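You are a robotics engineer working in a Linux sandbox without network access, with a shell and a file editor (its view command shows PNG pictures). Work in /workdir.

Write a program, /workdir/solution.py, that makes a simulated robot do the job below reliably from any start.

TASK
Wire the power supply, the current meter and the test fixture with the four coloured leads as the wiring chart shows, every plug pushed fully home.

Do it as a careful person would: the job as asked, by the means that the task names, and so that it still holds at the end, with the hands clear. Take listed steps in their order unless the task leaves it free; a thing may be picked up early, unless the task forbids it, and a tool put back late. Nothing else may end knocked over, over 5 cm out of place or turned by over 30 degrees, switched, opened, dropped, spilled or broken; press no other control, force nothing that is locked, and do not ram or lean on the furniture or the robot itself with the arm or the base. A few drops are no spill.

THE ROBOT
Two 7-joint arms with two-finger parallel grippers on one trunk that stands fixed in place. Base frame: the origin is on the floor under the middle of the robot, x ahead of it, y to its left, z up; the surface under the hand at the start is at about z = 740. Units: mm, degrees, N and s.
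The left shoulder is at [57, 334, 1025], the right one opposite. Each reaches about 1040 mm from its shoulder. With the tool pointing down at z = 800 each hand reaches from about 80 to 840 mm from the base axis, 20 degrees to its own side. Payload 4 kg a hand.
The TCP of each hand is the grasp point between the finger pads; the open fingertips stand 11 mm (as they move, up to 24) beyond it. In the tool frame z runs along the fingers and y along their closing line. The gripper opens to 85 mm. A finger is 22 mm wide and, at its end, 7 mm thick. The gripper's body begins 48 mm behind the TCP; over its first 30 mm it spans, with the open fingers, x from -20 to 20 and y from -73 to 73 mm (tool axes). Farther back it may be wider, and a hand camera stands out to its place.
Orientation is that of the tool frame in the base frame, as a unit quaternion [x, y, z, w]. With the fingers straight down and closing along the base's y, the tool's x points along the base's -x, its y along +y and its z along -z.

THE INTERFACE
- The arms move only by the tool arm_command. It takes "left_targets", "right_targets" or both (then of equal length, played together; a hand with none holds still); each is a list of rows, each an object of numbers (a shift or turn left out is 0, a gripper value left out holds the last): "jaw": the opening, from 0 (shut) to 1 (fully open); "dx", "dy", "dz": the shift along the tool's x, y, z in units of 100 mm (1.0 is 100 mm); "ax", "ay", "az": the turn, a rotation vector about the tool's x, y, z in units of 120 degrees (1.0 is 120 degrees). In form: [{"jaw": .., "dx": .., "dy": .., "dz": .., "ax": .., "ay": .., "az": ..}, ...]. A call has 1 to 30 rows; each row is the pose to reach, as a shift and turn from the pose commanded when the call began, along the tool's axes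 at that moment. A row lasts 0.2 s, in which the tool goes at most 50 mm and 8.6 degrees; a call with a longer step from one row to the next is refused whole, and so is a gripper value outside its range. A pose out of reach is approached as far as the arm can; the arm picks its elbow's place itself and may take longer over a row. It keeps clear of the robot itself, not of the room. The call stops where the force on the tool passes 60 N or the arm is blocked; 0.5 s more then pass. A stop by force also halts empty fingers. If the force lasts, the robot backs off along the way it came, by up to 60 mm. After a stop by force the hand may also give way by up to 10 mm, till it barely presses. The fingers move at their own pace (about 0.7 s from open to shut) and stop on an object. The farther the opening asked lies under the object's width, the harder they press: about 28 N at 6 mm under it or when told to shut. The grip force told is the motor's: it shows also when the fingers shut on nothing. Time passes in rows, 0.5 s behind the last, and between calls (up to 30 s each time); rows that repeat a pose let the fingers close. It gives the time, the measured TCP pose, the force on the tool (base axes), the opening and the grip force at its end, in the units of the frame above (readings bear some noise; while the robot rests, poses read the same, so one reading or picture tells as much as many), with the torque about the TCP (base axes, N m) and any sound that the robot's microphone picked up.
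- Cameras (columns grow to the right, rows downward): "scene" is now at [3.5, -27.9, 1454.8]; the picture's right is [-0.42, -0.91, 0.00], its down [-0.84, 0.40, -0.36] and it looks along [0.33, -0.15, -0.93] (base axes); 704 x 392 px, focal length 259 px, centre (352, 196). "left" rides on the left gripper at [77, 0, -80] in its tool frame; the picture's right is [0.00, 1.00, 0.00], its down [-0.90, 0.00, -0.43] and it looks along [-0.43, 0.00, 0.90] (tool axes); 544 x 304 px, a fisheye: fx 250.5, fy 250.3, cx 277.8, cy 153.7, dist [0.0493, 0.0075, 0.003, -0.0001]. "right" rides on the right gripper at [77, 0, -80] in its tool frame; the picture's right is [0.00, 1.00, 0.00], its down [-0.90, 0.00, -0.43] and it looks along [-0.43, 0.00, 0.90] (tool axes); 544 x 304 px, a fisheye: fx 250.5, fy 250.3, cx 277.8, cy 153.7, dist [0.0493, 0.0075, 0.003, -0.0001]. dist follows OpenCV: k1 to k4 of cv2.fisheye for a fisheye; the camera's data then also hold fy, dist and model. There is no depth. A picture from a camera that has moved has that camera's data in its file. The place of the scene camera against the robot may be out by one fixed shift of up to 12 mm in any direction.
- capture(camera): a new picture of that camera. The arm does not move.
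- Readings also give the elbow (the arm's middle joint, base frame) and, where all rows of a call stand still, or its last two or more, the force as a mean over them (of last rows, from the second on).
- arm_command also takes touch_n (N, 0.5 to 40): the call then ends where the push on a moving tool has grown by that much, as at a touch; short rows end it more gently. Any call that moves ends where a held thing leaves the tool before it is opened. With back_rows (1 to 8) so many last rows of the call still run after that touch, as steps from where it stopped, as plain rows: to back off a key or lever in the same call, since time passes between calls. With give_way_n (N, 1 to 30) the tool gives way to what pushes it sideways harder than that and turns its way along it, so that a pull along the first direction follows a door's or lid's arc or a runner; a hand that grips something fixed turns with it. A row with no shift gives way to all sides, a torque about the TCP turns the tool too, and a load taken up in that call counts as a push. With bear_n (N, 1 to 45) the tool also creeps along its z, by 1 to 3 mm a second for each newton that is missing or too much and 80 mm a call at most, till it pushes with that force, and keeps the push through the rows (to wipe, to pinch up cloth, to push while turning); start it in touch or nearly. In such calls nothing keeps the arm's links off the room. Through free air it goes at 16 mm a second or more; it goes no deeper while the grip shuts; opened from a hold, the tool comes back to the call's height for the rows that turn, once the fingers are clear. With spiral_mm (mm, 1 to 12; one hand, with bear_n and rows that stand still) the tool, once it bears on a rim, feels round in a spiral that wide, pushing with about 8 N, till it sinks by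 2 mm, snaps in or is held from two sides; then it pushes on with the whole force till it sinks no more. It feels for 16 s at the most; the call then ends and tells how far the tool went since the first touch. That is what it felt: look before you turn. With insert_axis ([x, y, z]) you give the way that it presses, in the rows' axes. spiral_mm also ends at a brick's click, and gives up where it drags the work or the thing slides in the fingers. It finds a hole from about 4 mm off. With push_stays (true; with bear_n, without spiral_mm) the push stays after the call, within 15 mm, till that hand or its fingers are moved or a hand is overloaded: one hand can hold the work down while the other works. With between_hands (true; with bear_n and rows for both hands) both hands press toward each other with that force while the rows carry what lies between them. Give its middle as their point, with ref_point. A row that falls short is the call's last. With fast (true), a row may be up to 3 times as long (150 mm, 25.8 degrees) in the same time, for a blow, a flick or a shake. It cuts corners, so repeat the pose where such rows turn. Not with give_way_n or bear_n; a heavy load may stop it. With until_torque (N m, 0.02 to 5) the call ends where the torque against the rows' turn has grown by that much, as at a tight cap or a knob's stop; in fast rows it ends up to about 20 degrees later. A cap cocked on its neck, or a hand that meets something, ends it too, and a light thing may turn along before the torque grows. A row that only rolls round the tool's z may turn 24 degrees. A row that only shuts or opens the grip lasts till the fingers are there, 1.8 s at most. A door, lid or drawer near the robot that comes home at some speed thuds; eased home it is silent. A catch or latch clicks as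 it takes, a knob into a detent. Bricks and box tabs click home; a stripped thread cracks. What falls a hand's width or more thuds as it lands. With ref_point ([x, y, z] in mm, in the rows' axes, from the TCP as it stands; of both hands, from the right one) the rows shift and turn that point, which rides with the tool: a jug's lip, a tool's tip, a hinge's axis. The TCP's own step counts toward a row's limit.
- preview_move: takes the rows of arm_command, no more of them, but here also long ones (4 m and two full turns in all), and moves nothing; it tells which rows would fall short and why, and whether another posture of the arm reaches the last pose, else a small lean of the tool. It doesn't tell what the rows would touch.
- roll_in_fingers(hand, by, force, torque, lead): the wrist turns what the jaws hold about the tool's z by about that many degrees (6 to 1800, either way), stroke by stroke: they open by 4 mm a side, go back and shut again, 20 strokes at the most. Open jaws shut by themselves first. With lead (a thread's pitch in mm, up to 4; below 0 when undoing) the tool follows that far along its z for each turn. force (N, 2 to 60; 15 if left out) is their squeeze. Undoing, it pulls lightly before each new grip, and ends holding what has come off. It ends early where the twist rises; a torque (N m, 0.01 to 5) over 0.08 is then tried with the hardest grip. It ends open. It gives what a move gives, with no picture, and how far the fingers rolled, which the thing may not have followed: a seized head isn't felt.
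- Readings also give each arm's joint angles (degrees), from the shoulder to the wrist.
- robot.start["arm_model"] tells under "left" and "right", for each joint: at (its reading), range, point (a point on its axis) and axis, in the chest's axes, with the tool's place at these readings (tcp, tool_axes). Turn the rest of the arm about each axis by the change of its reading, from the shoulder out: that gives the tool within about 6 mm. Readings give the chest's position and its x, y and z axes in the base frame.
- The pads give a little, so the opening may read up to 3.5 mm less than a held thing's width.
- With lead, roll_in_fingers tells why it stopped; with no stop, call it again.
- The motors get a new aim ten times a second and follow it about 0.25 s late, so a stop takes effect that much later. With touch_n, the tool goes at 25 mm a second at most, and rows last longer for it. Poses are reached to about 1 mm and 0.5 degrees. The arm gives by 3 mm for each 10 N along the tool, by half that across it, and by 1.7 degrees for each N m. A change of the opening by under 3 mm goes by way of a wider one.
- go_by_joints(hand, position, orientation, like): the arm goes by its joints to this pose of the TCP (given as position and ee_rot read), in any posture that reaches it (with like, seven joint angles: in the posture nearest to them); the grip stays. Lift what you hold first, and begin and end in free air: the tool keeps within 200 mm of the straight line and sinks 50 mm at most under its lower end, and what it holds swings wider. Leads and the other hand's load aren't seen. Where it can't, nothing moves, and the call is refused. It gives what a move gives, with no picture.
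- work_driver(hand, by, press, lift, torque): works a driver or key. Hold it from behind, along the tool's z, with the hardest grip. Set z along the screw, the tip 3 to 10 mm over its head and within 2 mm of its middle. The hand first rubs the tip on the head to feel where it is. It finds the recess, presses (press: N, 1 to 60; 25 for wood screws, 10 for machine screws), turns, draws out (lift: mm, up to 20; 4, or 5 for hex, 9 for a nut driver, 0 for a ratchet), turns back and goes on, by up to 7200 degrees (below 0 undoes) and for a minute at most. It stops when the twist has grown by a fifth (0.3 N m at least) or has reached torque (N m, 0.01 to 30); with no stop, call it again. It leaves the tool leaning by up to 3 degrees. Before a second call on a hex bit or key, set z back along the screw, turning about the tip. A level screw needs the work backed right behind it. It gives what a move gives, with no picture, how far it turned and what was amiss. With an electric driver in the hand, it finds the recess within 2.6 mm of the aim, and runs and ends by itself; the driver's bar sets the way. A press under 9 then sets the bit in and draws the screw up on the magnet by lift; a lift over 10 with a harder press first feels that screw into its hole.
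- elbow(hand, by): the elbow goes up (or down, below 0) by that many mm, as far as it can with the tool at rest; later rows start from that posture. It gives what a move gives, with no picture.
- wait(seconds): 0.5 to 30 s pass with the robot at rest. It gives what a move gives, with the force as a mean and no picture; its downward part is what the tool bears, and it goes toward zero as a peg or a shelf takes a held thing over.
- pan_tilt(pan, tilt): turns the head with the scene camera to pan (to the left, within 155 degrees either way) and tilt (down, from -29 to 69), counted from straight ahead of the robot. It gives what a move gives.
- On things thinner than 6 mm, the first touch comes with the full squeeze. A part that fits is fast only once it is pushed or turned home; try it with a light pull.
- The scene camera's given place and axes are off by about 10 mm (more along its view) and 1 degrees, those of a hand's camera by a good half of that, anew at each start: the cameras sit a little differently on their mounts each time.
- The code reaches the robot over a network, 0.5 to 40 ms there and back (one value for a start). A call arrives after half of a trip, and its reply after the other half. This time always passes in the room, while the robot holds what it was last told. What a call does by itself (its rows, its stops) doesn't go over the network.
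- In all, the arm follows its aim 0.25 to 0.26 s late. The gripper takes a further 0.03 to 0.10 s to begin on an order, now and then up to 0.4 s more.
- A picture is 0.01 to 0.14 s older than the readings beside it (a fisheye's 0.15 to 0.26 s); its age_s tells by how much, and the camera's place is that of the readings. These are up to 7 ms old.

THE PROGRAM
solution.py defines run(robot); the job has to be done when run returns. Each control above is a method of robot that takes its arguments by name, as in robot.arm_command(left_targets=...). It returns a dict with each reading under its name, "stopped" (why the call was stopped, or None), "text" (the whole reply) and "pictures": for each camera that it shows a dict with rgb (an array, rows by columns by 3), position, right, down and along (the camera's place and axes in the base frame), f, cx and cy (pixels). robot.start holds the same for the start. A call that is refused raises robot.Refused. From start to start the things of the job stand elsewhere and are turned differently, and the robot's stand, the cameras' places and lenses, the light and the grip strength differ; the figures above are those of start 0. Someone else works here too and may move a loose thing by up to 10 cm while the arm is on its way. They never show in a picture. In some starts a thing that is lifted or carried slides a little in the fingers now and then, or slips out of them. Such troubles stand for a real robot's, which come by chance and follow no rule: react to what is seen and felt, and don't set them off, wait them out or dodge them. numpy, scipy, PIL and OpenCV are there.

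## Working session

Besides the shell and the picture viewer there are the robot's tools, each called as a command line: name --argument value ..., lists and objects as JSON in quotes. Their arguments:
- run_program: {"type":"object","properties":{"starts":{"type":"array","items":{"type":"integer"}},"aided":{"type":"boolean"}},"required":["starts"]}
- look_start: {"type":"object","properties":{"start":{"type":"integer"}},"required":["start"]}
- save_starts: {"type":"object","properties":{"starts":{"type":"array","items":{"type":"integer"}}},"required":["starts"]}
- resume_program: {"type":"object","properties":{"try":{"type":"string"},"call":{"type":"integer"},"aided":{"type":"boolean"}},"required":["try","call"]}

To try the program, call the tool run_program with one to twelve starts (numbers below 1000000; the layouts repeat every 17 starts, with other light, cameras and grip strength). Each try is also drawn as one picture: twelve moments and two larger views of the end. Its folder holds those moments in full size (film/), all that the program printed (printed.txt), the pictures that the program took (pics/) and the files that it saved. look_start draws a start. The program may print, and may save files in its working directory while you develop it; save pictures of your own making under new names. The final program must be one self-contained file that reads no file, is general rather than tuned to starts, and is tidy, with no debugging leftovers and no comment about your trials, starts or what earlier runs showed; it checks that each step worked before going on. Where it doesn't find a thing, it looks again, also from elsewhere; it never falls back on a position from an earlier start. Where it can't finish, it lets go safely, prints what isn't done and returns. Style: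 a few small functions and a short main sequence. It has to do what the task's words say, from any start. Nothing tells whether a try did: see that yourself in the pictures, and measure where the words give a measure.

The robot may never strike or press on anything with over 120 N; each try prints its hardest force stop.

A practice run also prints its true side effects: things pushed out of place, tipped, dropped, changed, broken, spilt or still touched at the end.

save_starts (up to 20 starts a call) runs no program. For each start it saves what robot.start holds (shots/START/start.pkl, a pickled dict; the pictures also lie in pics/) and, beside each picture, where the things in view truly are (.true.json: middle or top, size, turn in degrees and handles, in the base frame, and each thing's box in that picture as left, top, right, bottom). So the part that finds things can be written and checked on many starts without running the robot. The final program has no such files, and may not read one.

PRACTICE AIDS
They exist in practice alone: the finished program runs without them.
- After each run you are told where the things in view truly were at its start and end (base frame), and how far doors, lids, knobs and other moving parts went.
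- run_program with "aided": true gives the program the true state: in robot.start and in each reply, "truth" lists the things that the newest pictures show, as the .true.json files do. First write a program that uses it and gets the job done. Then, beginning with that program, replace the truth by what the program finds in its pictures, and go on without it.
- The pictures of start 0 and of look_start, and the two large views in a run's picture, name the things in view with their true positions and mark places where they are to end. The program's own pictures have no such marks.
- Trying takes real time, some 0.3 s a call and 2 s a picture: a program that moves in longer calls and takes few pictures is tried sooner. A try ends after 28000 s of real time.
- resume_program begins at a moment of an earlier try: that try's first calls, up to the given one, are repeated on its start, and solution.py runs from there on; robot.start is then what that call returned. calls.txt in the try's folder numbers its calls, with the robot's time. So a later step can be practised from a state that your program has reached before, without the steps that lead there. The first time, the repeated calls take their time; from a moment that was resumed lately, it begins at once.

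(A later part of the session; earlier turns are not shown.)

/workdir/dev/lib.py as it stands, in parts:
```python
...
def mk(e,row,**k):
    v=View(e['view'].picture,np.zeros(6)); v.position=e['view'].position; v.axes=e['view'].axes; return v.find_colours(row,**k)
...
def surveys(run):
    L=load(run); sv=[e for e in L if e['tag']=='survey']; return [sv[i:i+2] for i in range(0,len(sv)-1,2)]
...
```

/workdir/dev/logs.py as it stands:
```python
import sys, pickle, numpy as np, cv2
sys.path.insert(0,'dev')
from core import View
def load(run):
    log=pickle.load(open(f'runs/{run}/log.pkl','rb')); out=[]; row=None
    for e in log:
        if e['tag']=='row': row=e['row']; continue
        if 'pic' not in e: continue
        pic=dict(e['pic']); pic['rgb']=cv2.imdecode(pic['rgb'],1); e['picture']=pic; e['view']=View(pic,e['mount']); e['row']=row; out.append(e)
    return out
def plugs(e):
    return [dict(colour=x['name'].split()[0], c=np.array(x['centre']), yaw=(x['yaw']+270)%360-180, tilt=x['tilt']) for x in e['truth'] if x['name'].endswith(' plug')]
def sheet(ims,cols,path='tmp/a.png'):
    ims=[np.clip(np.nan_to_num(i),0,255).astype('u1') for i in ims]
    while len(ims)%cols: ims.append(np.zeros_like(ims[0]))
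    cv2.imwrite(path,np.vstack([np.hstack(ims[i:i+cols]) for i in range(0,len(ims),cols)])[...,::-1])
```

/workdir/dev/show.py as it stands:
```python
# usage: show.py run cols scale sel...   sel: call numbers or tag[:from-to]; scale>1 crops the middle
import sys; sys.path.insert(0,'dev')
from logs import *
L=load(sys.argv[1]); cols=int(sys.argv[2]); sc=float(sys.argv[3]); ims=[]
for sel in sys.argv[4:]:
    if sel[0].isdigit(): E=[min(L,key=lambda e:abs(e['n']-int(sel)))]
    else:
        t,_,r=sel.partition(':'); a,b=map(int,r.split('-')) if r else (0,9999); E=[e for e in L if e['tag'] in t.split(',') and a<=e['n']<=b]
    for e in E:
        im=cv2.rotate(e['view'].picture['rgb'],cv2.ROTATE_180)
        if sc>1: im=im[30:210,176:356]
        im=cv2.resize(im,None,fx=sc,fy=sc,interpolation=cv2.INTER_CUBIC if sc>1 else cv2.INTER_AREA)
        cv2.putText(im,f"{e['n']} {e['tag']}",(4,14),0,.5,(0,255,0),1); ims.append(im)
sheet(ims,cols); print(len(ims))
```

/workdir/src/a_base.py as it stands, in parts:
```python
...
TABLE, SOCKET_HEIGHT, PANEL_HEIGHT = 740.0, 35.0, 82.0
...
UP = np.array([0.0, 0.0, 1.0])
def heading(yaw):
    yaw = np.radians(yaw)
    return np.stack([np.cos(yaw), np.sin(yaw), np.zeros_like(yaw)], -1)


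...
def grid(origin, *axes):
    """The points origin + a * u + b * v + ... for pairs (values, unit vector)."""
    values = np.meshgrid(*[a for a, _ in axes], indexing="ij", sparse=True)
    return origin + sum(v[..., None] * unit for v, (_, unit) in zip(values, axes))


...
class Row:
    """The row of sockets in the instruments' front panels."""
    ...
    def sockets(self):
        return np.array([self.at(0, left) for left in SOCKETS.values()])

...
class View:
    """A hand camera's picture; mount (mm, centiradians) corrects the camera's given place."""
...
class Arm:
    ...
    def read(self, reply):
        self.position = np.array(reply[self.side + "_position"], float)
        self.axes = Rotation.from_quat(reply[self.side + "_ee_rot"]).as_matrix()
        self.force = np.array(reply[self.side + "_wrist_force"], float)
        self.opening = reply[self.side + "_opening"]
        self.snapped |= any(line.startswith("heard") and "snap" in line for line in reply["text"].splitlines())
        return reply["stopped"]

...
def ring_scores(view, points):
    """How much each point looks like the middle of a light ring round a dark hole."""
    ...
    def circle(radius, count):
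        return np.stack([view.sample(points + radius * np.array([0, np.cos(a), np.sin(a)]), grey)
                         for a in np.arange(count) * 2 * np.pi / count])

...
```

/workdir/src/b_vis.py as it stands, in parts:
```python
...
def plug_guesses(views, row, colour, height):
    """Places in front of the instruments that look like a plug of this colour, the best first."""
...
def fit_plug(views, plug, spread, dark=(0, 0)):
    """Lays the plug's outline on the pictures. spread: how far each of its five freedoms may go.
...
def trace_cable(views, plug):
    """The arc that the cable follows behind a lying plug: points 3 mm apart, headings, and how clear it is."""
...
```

```bash
cd /workdir; python3 dev/brief.py 008_start20 008_start29 008_start30 | cut -c1-260; cat runs/008_start29/out.txt
```

```text
== 008_start20
c31 t=68 n0 cl yellow [ -50 -165 -30] 2 fixture 12 V h0.98 w11.9 H0.92/0.1/1 e3.9 o0.2,0.5 p15.4S
c54 t=102 n1 cl blue [-78 148 -29] -17 supply 5 V h0.98 w12.0 H0.91/0.7/2 e2.9 o0.3,0.6 p15.2S
c77 t=136 n2 cl red [-113 15 -30] 14 meter AMP h0.98 w12.0 H0.91/0.7/1 e3.8 o0.5,0.9 p15.2S
c102 t=177 n3 clred1.2,yel0.3, black [ -78 -106 -29] 13 fixture GND h0.91 w12.0 H0.94/0.2/-4 e4.0 o0.0,1.0 p14.6S
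c127 t=210 n4 clred1.1,yel0.4, blue [-53 222 -30] -3 fixture 5 V h0.98 BLOCK[-0.8  0.7 -0.4] [0.3 0.8 0.6] True w12.5 H0.91/0.8/3 e4.7 o-0.1,0.5 p15.8S
c151 t=252 n5 clbla2.2, red [-114 114 -28] 26 supply 12 V h0.98 w12.2 H0.91/0.7/2 e4.2 o-0.4,-0.4 p15.7S
c175 t=286 n6 clbla1.5, yellow [ -48 -244 -30] 1 meter COM h0.99 w12.5 H0.94/0.9/1 e0.8 o0.6,0.7 p15.6S
c199 t=319 n7 clbla2.4, black [-320 270 -30] 98 supply GND drag 2 0.02 [ 88. -35.   0.] 2.36 FAILED
c203 t=326 n7 clbla2.2, black [-320 269 -30] 98 supply GND drag 8 0.1 [ 85. -43.   0.] 2.56 FAILED
c207 t=331 n7 clbla2.0, black [-306 239 2] -77 supply GND drag 8 0.1 [70. -7.  0.] 2.78 FAILED
c211 t=339 n7 clbla0.8, black [-306 241 2] -75 supply GND FAILED
c215 t=347 n7 clbla1.2, black [-319 277 1] 112 supply GND drag 16 0.19 [ 90. -31.   0.] 2.41 w0.0 FAILED missing 7 0
c234 t=381 n7 cl missing 7 0
c242 t=396 n7 clbla2.9, black [-319 267 1] 112 supply GND drag 22 0.26 [ 91. -28.   0.] 2.75 w0.0 FAILED missing 7 0
c259 t=427 n7 cl missing 7 0
c267 t=444 n7 cl missing 7 0
c275 t=456 n7 cl
c279 t=467 n7 clbla1.1, black [-310 250 -8] -75 supply GND FAILED missing 7 0
c287 t=479 n7 clbla0.3, black [-302 211 1] 93 supply GND h0.63 FAILED missing 7 0
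c300 t=501 n7 cl missing 7 0
c308 t=517 n7 cl missing 7 0
c316 t=529 n7 cl missing 7 0
c324 t=546 n7 clbla3.0, black [-319 267 1] 112 supply GND drag 22 0.76 [ 91. -29.   0.] 2.68 w0.0 FAILED missing 7 0
c341 t=576 n7 cl
c345 t=587 n7 clbla0.4, black [-314 259 -18] -77 supply GND FAILED missing 7 0
c353 t=598 n7 cl missing 7 0
c361 t=610 n7 cl missing 7 0
c369 t=625 n7 clbla4.0, black [-319 264 1] 113 supply GND drag 22 1.26 [ 81. -49.   0.] 2.74 w0.0 FAILED missing 7 0
c385 t=655 n7 cl missing 7 0
c393 t=671 n7 cl
c397 t=677 n7 END call 398 t=683
== 008_start29
 END call 17 t=29
== 008_start30
c31 t=52 n0 clyel1.3, red [-55 90 -31] -6 meter AMP h0.98 w12.5 H0.86/1.0/0 e3.5 o-0.1,0.2 p16.8S
c53 t=87 n1 clyel1.1, blue [-60 168 -30] 33 supply 5 V h0.98 w12.1 H0.9/0.7/3 e3.3 o-0.1,0.3 p16.8S
c77 t=123 n2 clyel1.2, red [-69 13 -29] 19 supply 12 V h0.98 w12.4 H0.88/6.1/8 e4.1 o-0.1,0.1 p15.4S
c97 t=154 n3 clyel1.2, black [ -80 -100 -31] 26 fixture GND h0.97 w11.9 H0.95/1.0/-2 e3.6 o-0.4,0.3 p15.9S
c121 t=188 n4 cl yellow [-150 -144 -28] -25 fixture 12 V h0.98 w12.4 H0.91/1.3/2 e4.1 o-1.0,0.6 p13.9! o0.3,0.2 p13.9!
c145 t=237 n5 ['fixture 12 V'] cl black [-92 -38 -28] 95 supply GND h0.93 w12.4 H0.95/1.8/-2 e4.6 o-0.7,0.2 p17.7S
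c168 t=280 n6 ['fixture 12 V'] cl yellow [-162 -256 -30] -54 meter COM h0.98 w12.0 H0.9/0.9/3 e4.4 o-0.2,0.5 p15.9S
c194 t=315 n7 ['fixture 12 V'] cl blue [-88 240 -30] 19 fixture 5 V h0.98 w12.1 H0.89/1.2/2 e4.4 o0.4,0.4 p16.5S
c219 t=358 n7 ['fixture 12 V'] clbla2.8, black [-311 309 -20] 92 fixture GND drag 2 0.02 [ 71. -63.   0.] 2.75 w0.0 FAILED
c233 t=386 n8 ['fixture 12 V', 'fixture GND'] cl w11.7 o-0.1,0.7 p15.2S
c246 t=404 n7 clbla4.6, black [-317 316 -30] 92 fixture GND drag 10 0.12 [ 72. -62.   0.] 2.99 w0.2 FAILED
c258 t=430 n7 cl black [-303 304 0] 92 fixture GND h0.66 FAILED
c267 t=447 n7 clbla4.7, black [-316 329 -30] 92 fixture GND drag 4 0.07 [ 71. -63.   0.] 3.34 REFUSED it found no way there; nothing moved REACH268 w0.0 FAILED
c280 t=471 n7 clbla0.2, black [-302 304 0] 92 fixture GND h0.65 FAILED
c289 t=487 n7 clbla0.5, black [-303 301 1] 92 fixture GND drag 10 0.12 [ 67. -68.   0.] 2.58 w0.0 FAILED
c302 t=512 n7 cl black [-303 309 0] 95 fixture GND h0.66 FAILED
c311 t=529 n7 cl black [-307 308 0] 95 fixture GND h0.77 FAILED
c320 t=545 n7 clbla0.3, black [-303 302 1] 92 fixture GND drag 16 0.19 [ 69. -65.   0.] 2.47 w0.1 FAILED
c333 t=568 n7 clbla5.0, black [-317 319 -30] 92 fixture GND drag 6 0.57 [ 71. -63.   0.] 3.06 REFUSED it found no way there; nothing moved w0.0 FAILED
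c346 t=593 n7 cl black [-303 311 0] 95 fixture GND h0.59 FAILED
c355 t=608 n7 cl black [-302 306 0] 92 fixture GND drag 22 0.26 [ 64. -70.   0.] 2.73 w0.0 FAILED
c368 t=631 n7 cl black [-304 311 0] 96 fixture GND h0.72 FAILED
c377 t=648 n7 clbla4.4, black [-315 321 -30] 92 fixture GND drag 12 0.64 [ 73. -61.   0.] 3.03 w0.3 FAILED
c390 t=675 n7 clbla5.1, black [-316 323 -30] 92 fixture GND drag 2 0.68 [ 72. -62.   0.] 3.09 REFUSED it found no way there; nothing moved REACH391 REACH392 w0.0 FAILED
c402 t=701 n7 cl black [-303 304 0] 93 fixture GND h0.67 FAILED
c411 t=718 n7 clbla3.1, black [-313 347 0] 112 fixture GND drag 16 1.19 [ 58. -75.   0.] 3.77 w0.0 FAILED
c423 t=741 n7 clbla0.3, black [-303 307 0] 94 fixture GND h0.69 FAILED
c432 t=759 n7 clbla3.3, black [-312 317 -20] 92 fixture GND REFUSED it found no way there; nothing moved h0.66 FAILED
c441 t=778 n7 cl black [-302 307 0] 94 fixture GND h0.66 FAILED
c450 t=796 n7 clbla0.7, black [-307 303 -10] 92 fixture GND drag 16 0.69 [ 68. -66.   0.] 2.71 w0.0 FAILED
c462 t=819 n7 END call 463 t=826
END call 17 t=29
```

```bash
cd /workdir && cat dev/data.py | head -40; ls runs/008_start29 runs/008_start29/pics; python3 - <<'E'
exec(open('dev/lib.py').read())
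import glob
ims=[cv2.rotate(cv2.imread(f)[...,::-1],cv2.ROTATE_180) for f in sorted(glob.glob('runs/008_start29/pics/*right.png'))[:4]]
sheet(ims,2)
E
cp tmp/a.png tmp/b.png; python3 dev/show.py 008_start20 2 1 survey:196-200 ; cp tmp/a.png tmp/c.png;  python3 dev/show.py 008_start30 2 1 survey:210-219
```

```text
import sys; sys.path.insert(0,'dev')
from logs import *
def old():
    out=[]
    for s in (1,3,4,8):
        log=pickle.load(open(f'runs/003_start{s}/log.pkl','rb')); S,c=pickle.load(open(f'tmp/cal{s}.pkl','rb'))
        out.append([dict(view=View(cap['pictures']['right'],c),truth=cap['truth'],row=np.r_[S[5],0],tag='old',n=s) for r,cap in log[10:13]])
    return out
runs/008_start29:
all.txt
calls.txt
film
film.png
log.pkl
out.txt
pics
printed.txt
solution.py

runs/008_start29/pics:
000_left.json
000_left.png
000_right.json
000_right.png
000_scene.json
000_scene.png
005_right.json
005_right.png
008_right.json
008_right.png
012_right.json
012_right.png
015_right.json
015_right.png
019_right.json
019_right.png
2
2
```

View /workdir/tmp/b.png

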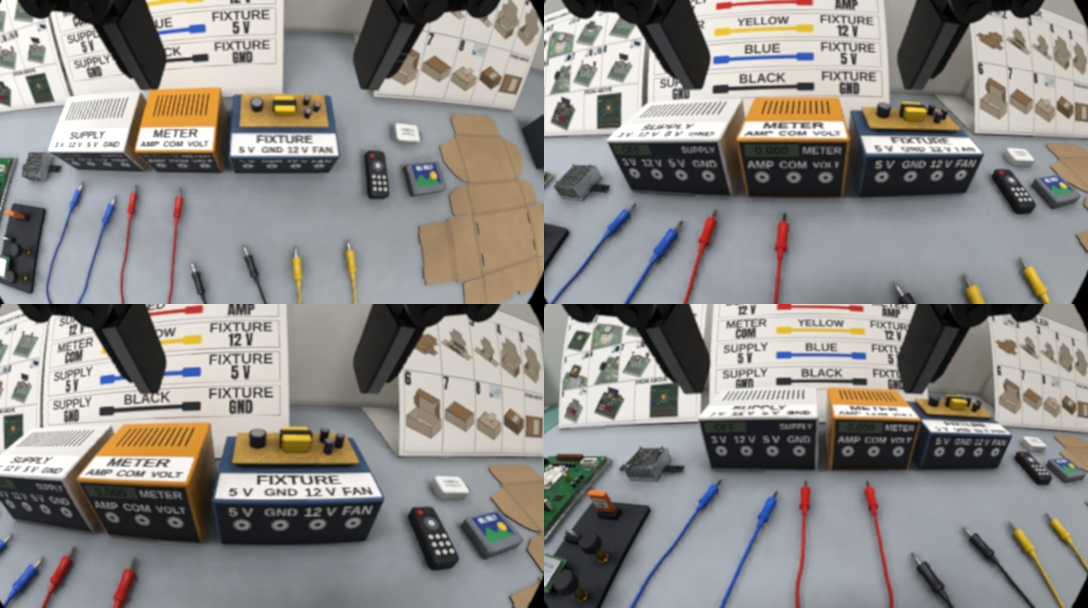

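View /workdir/tmp/c.png

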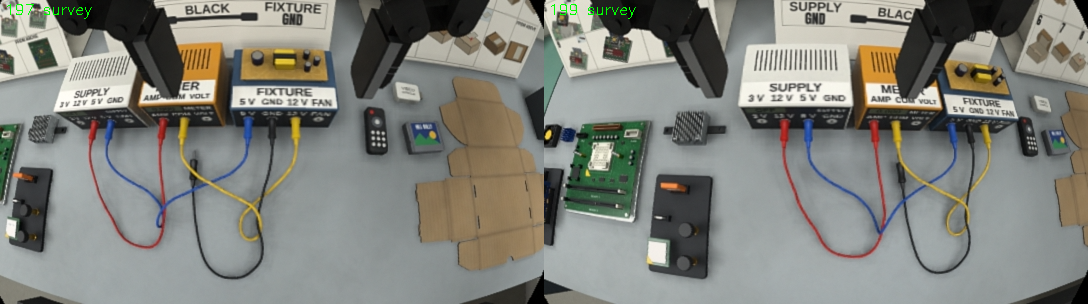

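View /workdir/tmp/a.png

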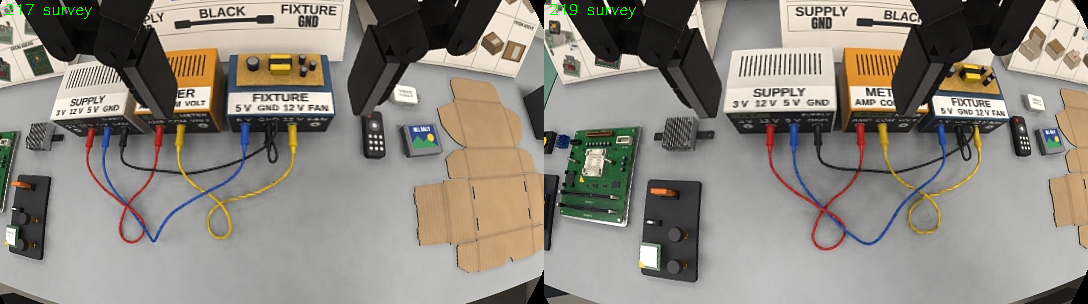

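```bash
cd /workdir && grep -n -A40 "SURVEY 6" runs/008_start20/all.txt | grep -E "cand|SURVEY" | head -20; echo; grep -n -B22 "call 219" runs/008_start30/all.txt | cut -c1-150; cat > dev/t14.py <<'E'
exec(open('dev/lib.py').read())
def find_row2(view):
    points = grid((TABLE + SOCKET_HEIGHT) * UP, (np.arange(400, 760, 2.0), heading(0)),(np.arange(-450, 450, 1.0), heading(90)))
    score = ndimage.maximum_filter(ring_scores(view, points), (5, 9))
    best, row = 0, None
    for yaw in np.arange(-15, 15.1, 1.0):
        steps = np.round(Row(np.zeros(3), yaw).sockets()[:, :2] / [2, 1]).astype(int)
        total = ndimage.uniform_filter(sum(np.roll(score, -step, (0, 1)) for step in steps), (3, 5))
        peak = np.unravel_index(total.argmax(), total.shape)
        if total[peak] > best: best, row = total[peak], Row(points[peak], yaw)
    return '%.1f %s %d'%(best,row.middle[:2].astype(int),row.yaw)
for run in sys.argv[1:]:
    L=[e for e in load(run) if e['tag']=='' and e['n']<30]
    print(run,[find_row2(View(e['view'].picture,np.zeros(6))) for e in (L if '29' in run else L[:1])])
E
python3 dev/t14.py $(ls runs | grep ^008)
```

```text
225:SURVEY 6 [] call 175 t=286
246-  cand black 6.0 0.82 0.58 [-320.  270.  -30.] 98 0
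247-  cand black 6.0 0.7 0.01 [ -39. -302.  -29.] -85 1
248-  cand black 6.0 0.69 0.17 [-84. 344. -29.] -89 2
250-SURVEY 7 [] call 199 t=319

247-  pushed 18 16.5 snap 12.1
248-  seat supply 12 V 0.96 [ 1.8  0.  -0. ]
249-  seat meter AMP 0.96 [ 1.4  0.  -0. ]
250-  seat meter COM 0.95 [ 1.4 -0.  -0. ]
251-  seat fixture 12 V 0.93 [-2.1  0.  -0. ]
252-  seat supply 5 V 0.96 [ 1.7  0.  -0. ]
253-  seat fixture 5 V 0.96 [ 1.1 -0.1 -0. ]
254-  seat supply GND 0.94 [ 1.9 -0.  -0. ]
255-  seat fixture GND 0.63 [ 0.   0.1 -0. ]
256-  cand black 6.0 0.87 0.14 [ -27. -358.  -30.] -176 0
257-  cand black 6.0 0.85 0.11 [  -8. -356.  -29.] 3 1
258-  cand black 6.0 0.62 0.8 [-316.  326.  -30.] 92 0
259-  cand black 16 0.63 0.05 [-84. 351. -18.] 90 -3
260-  cand black 16 0.65 0.55 [-311.  309.  -20.] 92 0
261-  cand black 16 0.7 0.06 [-225.  351.  -22.] 90 -4
262-  cand black 26 0.64 0.57 [-307.  301.  -10.] 92 0
263-  cand black 26 0.64 0.03 [-86. 331.  -8.] 89 -5
264-  cand black 26 0.49 0.54 [-317.  357.   -9.] 107 0
265-  cand black 36 0.52 0.38 [-313.  344.    1.] 113 0
266-  cand black 36 0.62 0.6 [-302.  296.    0.] 92 1
267-  cand black 36 0.62 0.02 [-88. 318.   2.] 89 -4
268-  gaps {164: -1.8, 34: -1.4, 0: -1.4, -164: 2.1, 130: -1.7, -96: -1.1, 96: -1.9}
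269:SURVEY 7 ['fixture 12 V'] call 219 t=358
008_start17 ['5.5 [502  10] 0']
008_start20 ['5.5 [502 120] -1']
008_start21 ['3.6 [542 -83] -1']
008_start23 ['5.5 [554   5] 0']
008_start24 ['4.9 [552   4] 0']
008_start26 ['5.5 [502  12] -2']
008_start27 ['5.5 [600 -84] -1']
008_start28 ['5.5 [496   7] 0']
008_start29 ['3.5 [504  15] 0', '3.2 [502  19] 0', '3.8 [510  12] 0', '3.8 [502  12] 0', '3.1 [510  19] -1']
008_start30 ['4.5 [494  12] 1']
008_start31 ['5.5 [504  11] -2']
008_start33 ['5.5 [602  13] 0']
```

```bash
cd /workdir && python3 dev/show.py 008_start30 2 1 95 119 143 166; python3 dev/brief.py 008_start17 008_start21 008_start28 008_start33 | cut -c1-230
```

```text
4
== 008_start17
c31 t=55 n0 clbla0.7, yellow [ -63 -149 -31] 37 fixture 12 V h0.99 w12.0 H0.93/0.8/1 e3.7 o0.3,0.4 p14.9S
c54 t=93 n1 clbla4.5, red [-61 91 -30] -12 meter AMP h0.98 w12.1 H0.86/0.3/1 e3.1 o0.1,0.3 p14.8S
c77 t=129 n2 clbla2.9, blue [-110 129 -33] -15 supply 5 V h0.99 w11.9 H0.87/1.2/1 e3.6 o1.0,0.3 p16.3S
c102 t=175 n3 clbla0.3, red [-69 8 -30] 8 supply 12 V h0.98 w12.4 H0.91/0.6/1 e4.3 o0.8,0.2 p16.4S
c125 t=209 n4 cl black [-173 -88 -32] -26 fixture GND h0.91 w12.1 H0.95/0.5/-3 e4.1 o0.4,0.1 p15.1S
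c149 t=244 n5 cl black [-125 -7 -31] 37 supply GND h0.94 w12.4 H0.95/1.4/-2 e4.2 o0.5,0.1 p16.7S
c172 t=278 n6 clyel0.7, yellow [-109 -84 -30] 27 meter COM drag 2 0.02 [-20. -22.   0.] 0.12 w10.3 FAILED # 181 arm_command ['heard: thud']
c184 t=303 n6 cl yellow [-76 -56 -28] 25 meter COM h0.99 w12.2 H0.9/2.0/-4 e2.4 o0.5,1.2 p11.0! put down 35 0 FAILED
c212 t=343 n6 cl yellow [-66 -0 -29] 20 meter COM h0.99 w12.5 H0.93/0.2/9 e-0.8 o0.3,-2.6 p8.4! put down 35 0 FAILED
c238 t=385 n6 cl blue [-79 212 -30] 4 fixture 5 V h0.98 w11.9 # 248 arm_command ['stopped in row 2 (right hand): the held thing left the tool; the commanded pose is now the measured one'] FAILED
c255 t=415 n6 cl yellow [-63 -0 -29] 20 meter COM h0.99 w12.3 H0.92/1.1/0 e4.4 o0.8,0.0 p16.0S
c280 t=448 n7 cl blue [-68 216 -28] 13 fixture 5 V h0.98 w12.4 H0.88/1.9/1 e4.6 o0.2,0.6 p16.1S
c304 t=483 n8 END call 305 t=489
== 008_start21
c34 t=58 n0 cl black [-112 -100 -31] 31 fixture GND h0.97 w12.4 H0.94/1.0/-1 e3.6 o-0.3,0.1 p14.8S
c57 t=93 n1 clyel0.2,blu0.2, red [-62 148 -29] 6 meter AMP h0.98 w12.0 H0.91/0.3/1 e3.6 o-0.5,0.4 p15.3S
c80 t=127 n2 clyel0.2,bla1.1, blue [-128 153 -29] -18 supply 5 V h0.98 w12.5 H0.89/0.2/2 e4.3 o-0.3,0.2 p15.6S
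c103 t=161 n3 clyel0.8,yel0.2,bla1.0, red [-68 63 -29] 42 supply 12 V h0.98 w11.9 H0.89/0.4/1 e4.2 o-0.3,0.0 p15.6S
c127 t=196 n4 cl yellow [-111 -174 -30] -13 fixture 12 V h0.99 w12.3 H0.92/1.4/-2 e4.7 o-0.8,0.3 p15.0! o0.5,-1.9 p19.2S
c151 t=250 n5 cl black [-131 -6 -30] 43 supply GND h0.93 w12.2 H0.95/1.3/-2 e4.6 o0.7,0.1 p16.4S
c175 t=284 n6 cl yellow [-117 -249 -31] -45 meter COM h0.99 w12.6 H0.91/1.9/0 e4.5 o0.1,0.1 p16.8S
c198 t=320 n7 cl blue [-88 229 -29] 14 fixture 5 V h0.98 w12.6 H0.9/0.4/2 e4.6 o0.1,0.2 p15.9S
c221 t=354 n8 END call 222 t=360
== 008_start28
c31 t=54 n0 clblu0.2,bla0.5, yellow [ -76 -148 -32] 18 fixture 12 V h0.99 w11.8 H0.94/-0.2/1 e4.1 o0.2,0.4 p15.0S
c55 t=89 n1 clblu0.2,bla0.6, black [-137 50 -31] -20 fixture GND h0.94 w11.8 H0.95/1.6/-3 e0.9 o0.4,1.4 p12.7! o-0.5,-1.0 p15.5S
c81 t=141 n2 clblu0.2, red [-71 94 -29] 12 meter AMP h0.98 w12.3 H0.87/0.3/2 e3.4 o0.6,1.5 p22.7S
c105 t=175 n3 clblu0.3, blue [-112 165 -31] -9 supply 5 V h0.98 w12.3 H0.9/2.0/1 e3.8 o0.6,0.7 p17.5S
c130 t=216 n4 clblu0.3, red [-53 13 -29] 25 supply 12 V h0.98 w12.3 H0.91/1.6/2 e4.8 o0.6,0.6 p17.6S
c152 t=248 n5 clblu0.2, black [-131 -37 -30] 94 supply GND h0.97 w12.3 H0.95/1.4/-2 e4.5 o0.2,0.9 p15.7S
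c175 t=291 n6 clblu0.2, yellow [ -49 -223 -31] 15 meter COM h0.99 w12.4 H0.91/1.2/1 e3.5 o0.1,0.5 p15.4S
c199 t=324 n7 clblu0.2, blue [-93 247 -30] 20 fixture 5 V drag 2 0.02 [-20. -22.   0.] 0.08 w3.2 FAILED
c216 t=352 n7 cl blue [-115 228 -29] 28 fixture 5 V h0.98 w11.9 # 226 arm_command ['stopped in row 3 (right hand): the held thing left the tool; the commanded pose is now the measured one'] FAILED
c233 t=374 n7 clblu0.2, blue [-112 247 -28] 42 fixture 5 V drag 2 0.02 [-12. -27.   0.] 0.08 w3.4 FAILED
c249 t=396 n7 cl blue [-126 220 -28] 43 fixture 5 V drag 2 0.02 [-21. -22.   0.] 0.08 w3.1 FAILED
c264 t=418 n7 cl blue [-147 203 -29] 43 fixture 5 V h0.99 w12.4 H0.89/1.6/2 e4.4 o0.2,0.6 p16.1S
c290 t=454 n8 END call 291 t=460
== 008_start33
c31 t=53 n0 cl black [-138 30 -32] 3 fixture GND h0.99 w12.5 H0.95/1.4/-3 e-0.5 o0.3,0.7 p14.1S
c54 t=90 n1 cl red [-83 85 -29] 20 meter AMP h0.99 w12.2 H0.88/1.6/2 e4.6 o-0.1,0.3 p15.3S
c77 t=125 n2 cl blue [-106 142 -29] 16 supply 5 V h0.98 w11.9 H0.86/0.5/2 e0.4 o0.1,0.5 p15.0S
c100 t=161 n3 cl yellow [-130 -250 -32] -18 fixture 12 V h0.99 w11.9 H0.88/0.6/1 e-0.6 o-0.3,0.5 p14.2S
c124 t=196 n4 cl red [-52 10 -28] 28 supply 12 V h0.98 w12.2 H0.86/1.3/2 e4.2 o-0.6,0.4 p16.2S
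c148 t=233 n5 cl black [-107 -50 -30] 96 supply GND h0.95 w12.5 H0.93/0.9/-1 e3.8 o0.5,0.7 p14.3S
c174 t=273 n6 cl yellow [ -68 -179 -30] -43 meter COM h0.9 BLOCK[ 1.   0.8 11.1] [-0.6 -0.2  1.6] True FAILED
c187 t=292 n6 cl blue [-121 227 -29] 30 fixture 5 V h0.99 w11.8 H0.86/1.1/2 e3.8 o-0.1,0.2 p14.5S
c210 t=327 n7 cl yellow [ -60 -180 -31] -42 meter COM h0.88 BLOCK[-0.2  0.1 21.9] [-0.1 -0.5  2.9] True FAILED
c225 t=344 n7 cl yellow [ -60 -179 -29] -41 meter COM drag 8 0.1 [-16.  26.   0.] 0.15 w3.1 FAILED
c242 t=367 n7 cl yellow [ -62 -152 -31] -35 meter COM h0.96 BLOCK[1.3 0.9 3.3] [-0.5 -0.9  2.4] True FAILED
c257 t=386 n7 cl yellow [ -55 -150 -30] -32 meter COM h0.99 BLOCK[-0.8  0.4 24.5] [-0.1 -0.8  2.5] True FAILED
c271 t=402 n7 cl yellow [ -54 -150 -30] -32 meter COM drag 2 0.02 [-43.  26.   0.] 0.16 w10.5 FAILED
c285 t=422 n7 clyel2.1, yellow [ -33 -139 -30] -29 meter COM drag 16 0.19 [-87.  39.   0.] 0.26 w1.1 FAILED
c299 t=445 n7 clyel2.2, yellow [ -33 -138 -30] -29 meter COM drag 22 0.26 [-90.  32.   0.] 0.25 w2.6 FAILED
c316 t=470 n7 cl yellow [-103 -91 -31] -9 meter COM h0.99 w12.5 H0.88/1.3/2 e4.6 o0.4,0.8 p15.6S
c339 t=502 n8 END call 340 t=506
```

View /workdir/tmp/a.png

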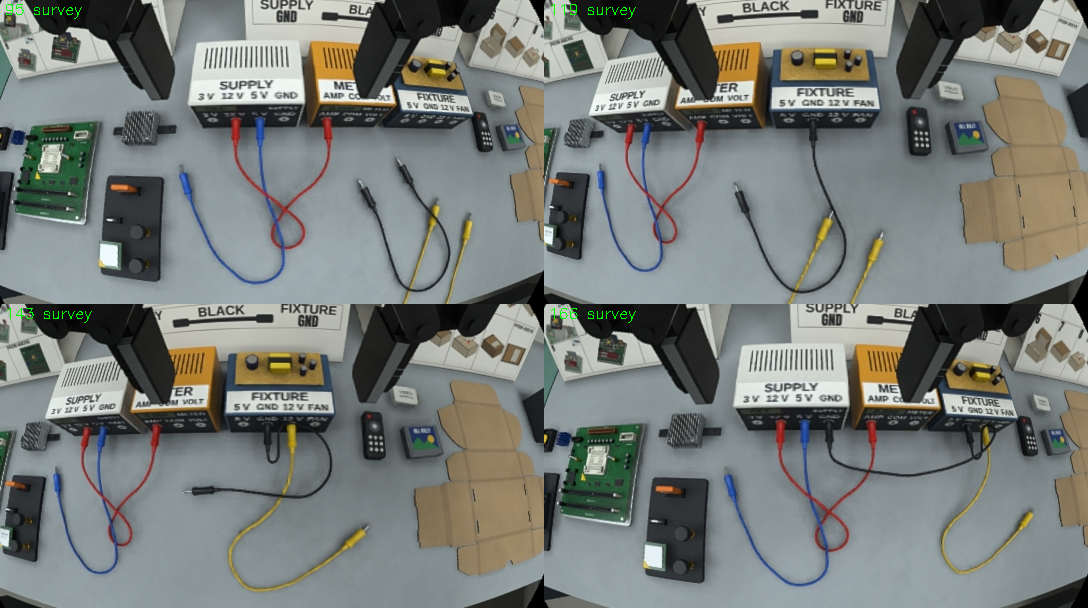

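```bash
cd /workdir && python3 dev/show.py 008_start17 3 0.8 172 dragged:172-184 184 hover,held,failed:184-237 ; cp tmp/a.png tmp/b.png; sed -n '/call 172/,/call 238/p' runs/008_start17/out.txt | grep -v seat | cut -c1-250; python3 dev/show.py 008_start33 3 0.8 98 122 146 174 hover,blocked:174-186 210 blocked:210-226 blocked:240-270 285
```

```text
8
SURVEY 6 [] call 172 t=278
  loose [('yellow', 0.96, [-109, -84, 5], 27, 0, {'black': 0.69}), ('blue', 0.98, [-79, 211, 6], 4, 2, {})]
  plan 13.3 0 meter COM
TAKE yellow [-109.  -84.  -30.] 27 meter COM
  drag 2 0.02 [-20. -22.   0.] 0.12
  margins [51. 13.]
  down [-0.2  0.2  0.8] [-0.1  0.3  0.8] False
  shut 10.3 [-0.2  0.   0. ]
  FAILED
    # 181 arm_command ['heard: thud']
SURVEY 6 [] call 184 t=303
  loose [('yellow', 0.98, [-76, -56, 7], 25, -3, {}), ('blue', 0.98, [-80, 211, 6], 4, 1, {})]
  plan 1.2 0 meter COM
TAKE yellow [-76. -56. -28.] 25 meter COM
  margins [44. 33.]
  hover 0.99 [ 0.5 -0.3  0. ] 0
  down [-0.2 -0.5  0.5] [-0.2 -0.7 -0.2] False
  shut 12.2 [ 0.8 -0.3  0.4]
  held 0.9 2.0 -4 12.7 
  entered 2.4 [-1.1  0.8 -0.1] True
    # 200 arm_command ['the left tool went since the first touch: [8.4, 0.5, 1.2]', 'stopped in row 2 (left hand): it sank and bears again, or is held from two sides; the commanded pose is now the measured one']
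  pushed 18 11.0  12.1
  put down 35 0
  FAILED
SURVEY 6 [] call 212 t=343
  loose [('yellow', 0.98, [-66, 0, 6], 20, 1, {}), ('blue', 0.98, [-80, 212, 6], 4, 1, {})]
  plan 1.1 0 meter COM
TAKE yellow [-66.  -0. -29.] 20 meter COM
  margins [44. 38.]
  hover 0.99 [-0.2 -0.1  0. ] 0
  down [ 0.7 -0.9  0.1] [-0.3 -0.7  0.4] False
  shut 12.5 [0.2 0.2 0.5]
  held 0.93 0.2 9 12.5 
  entered -0.8 [0.5 0.  1. ] True
    # 226 arm_command ['the left tool went since the first touch: [9.7, 0.3, -2.6]', 'stopped in row 2 (left hand): it sank and bears again, or is held from two sides; the commanded pose is now the measured one']
  pushed 18 8.4  12.5
  put down 35 0
  FAILED
SURVEY 6 [] call 238 t=385
11
```

View /workdir/tmp/b.png

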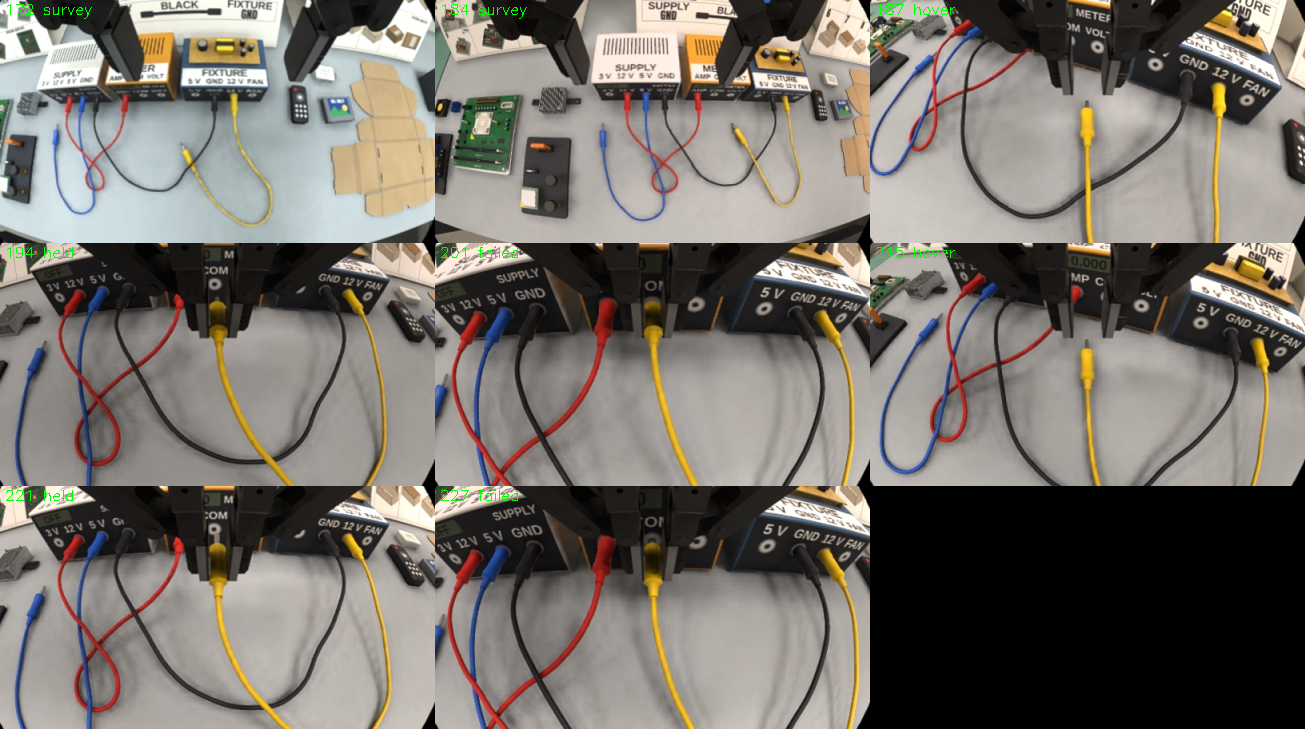

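View /workdir/tmp/a.png

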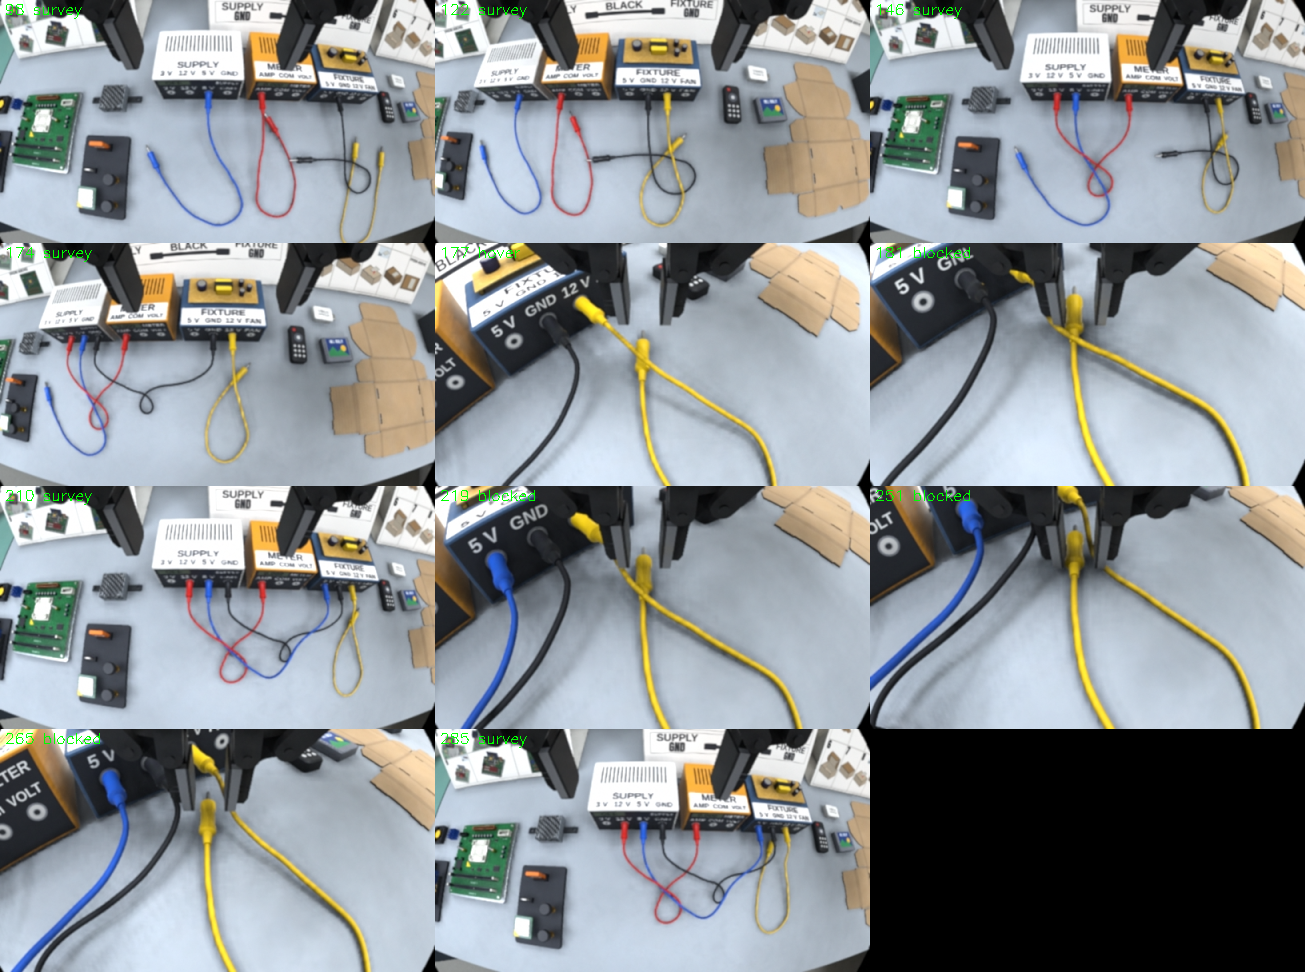

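```bash
cd /workdir && cat > dev/t15.py <<'E'
exec(open('dev/lib.py').read())
from multiprocessing import Pool
def job(run):
    out=[]
    for es in surveys(run)[:9]:
        row=Row(es[0]['row'][:3],es[0]['row'][3]); views=[mk(e,row) for e in es]
        for rank,g in enumerate(plug_guesses(views,row,'black',6)[:8]):
            p=fit_plug(views,g,(10,10,3,20,5)); c=trace_cable(views,p)[2]
            out.append((run,es[1]['n'],rank,p.score,c,row.out(p.middle),(p.middle-row.middle)@row.left,p.middle[2]-740,p.yaw,p.pitch))
    return out
runs=[r for r in sorted(os.listdir('runs')) if r[:3] in('007','008') and r not in('008_start29','007_start9')]
with Pool(4) as P: R=sum(P.map(job,runs),[])
pickle.dump(R,open('tmp/black.pkl','wb'))
E
nproc; time python3 dev/t15.py; python3 - <<'E'
import pickle,numpy as np
import matplotlib; matplotlib.use('Agg'); import matplotlib.pyplot as plt
R=pickle.load(open('/workdir/tmp/black.pkl','rb')); A=np.array([r[2:] for r in R])
f,a=plt.subplots(1,2,figsize=(12,5)); inside=(np.abs(A[:,4])<200)&(A[:,3]<250)&(A[:,3]>25)
a[0].scatter(A[:,1],A[:,2],c=np.where(inside,'r','b'),s=8); a[0].set_xlim(.4,1)
k=A[:,1]>.6; a[1].scatter(-A[k,4],-A[k,3],c=A[k,1],s=8,cmap='jet'); plt.savefig('/workdir/tmp/a.png',dpi=80)
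print([ (r[:3],np.round(r[3:],2).tolist()) for r in R if r[0]=='008_start20' and r[1] in(175,199) and abs(r[6])<200])
E
```

```text
2
real	1m54.839s
user	3m38.153s
sys	0m2.281s
Traceback (most recent call last):
  File "<stdin>", line 2, in <module>
ModuleNotFoundError: No module named 'matplotlib'
```

```bash
cd /workdir && python3 - <<'E'
import pickle,numpy as np,cv2
R=pickle.load(open('/workdir/tmp/black.pkl','rb')); A=np.array([r[2:] for r in R])
inside=(np.abs(A[:,4])<200)&(A[:,3]<250)&(A[:,3]>25)
im=np.full((420,1100,3),255,'u1')
for a,i in zip(A,inside):
    if a[1]>.4: cv2.circle(im,(int((a[1]-.4)*700),int(400-a[2]*350)),2,(0,0,255) if i else (255,0,0),-1)
    if a[1]>.62: cv2.circle(im,(int(780-a[4]*.8),int(40+a[3])),2,(0,0,255) if a[1]>.85 else (0,160,0) if a[2]>.3 else (255,0,0),-1)
for s in (.5,.6,.7,.8,.9): cv2.putText(im,str(s),(int((s-.4)*700)-8,415),0,.4,(0,0,0))
for s in (.2,.4,.6,.8,1): cv2.putText(im,str(s),(0,int(400-s*350)),0,.4,(0,0,0))
cv2.imwrite('tmp/a.png',im)
print([ (r[1:3],np.round(r[3:],2).tolist()) for r in R if r[0]=='008_start20' and r[1] in(175,199) and abs(r[6])<200])
for r,i in zip(R,inside):
    if i and r[3]>.6 and (r[3]<.85 or r[4]<.5 or r[2]>3): print(r[0][4:],r[1:3],np.round(r[3:5],2),np.round(r[5:]).astype(int))
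E
```

```text
[((175, 4), [0.81, 0.84, 93.55, -27.58, 4.68, 16.34, 1.97]), ((199, 6), [0.77, 0.75, 71.06, -11.9, 3.57, 4.29, -0.91])]
start1 (31, 4) [0.91 0.84] [199 -16   3  -4   0]
start17 (31, 6) [0.9  0.72] [174 -87   2 -25   2]
start17 (54, 5) [0.9 0.7] [174 -87   2 -25   2]
start17 (77, 4) [0.91 0.55] [139 -18   1 -26   1]
start17 (77, 5) [0.91 0.7 ] [173 -88   1 -25   3]
start20 (151, 2) [0.82 0.86] [ 94 -27   5  16   2]
start20 (175, 4) [0.81 0.84] [ 94 -28   5  16   2]
start20 (199, 6) [0.77 0.75] [ 71 -12   4   4  -1]
start20 (203, 2) [0.79 0.73] [ 71 -12   4   4  -1]
start31 (180, 0) [0.85 0.57] [  65 -111    4   30    0]
```

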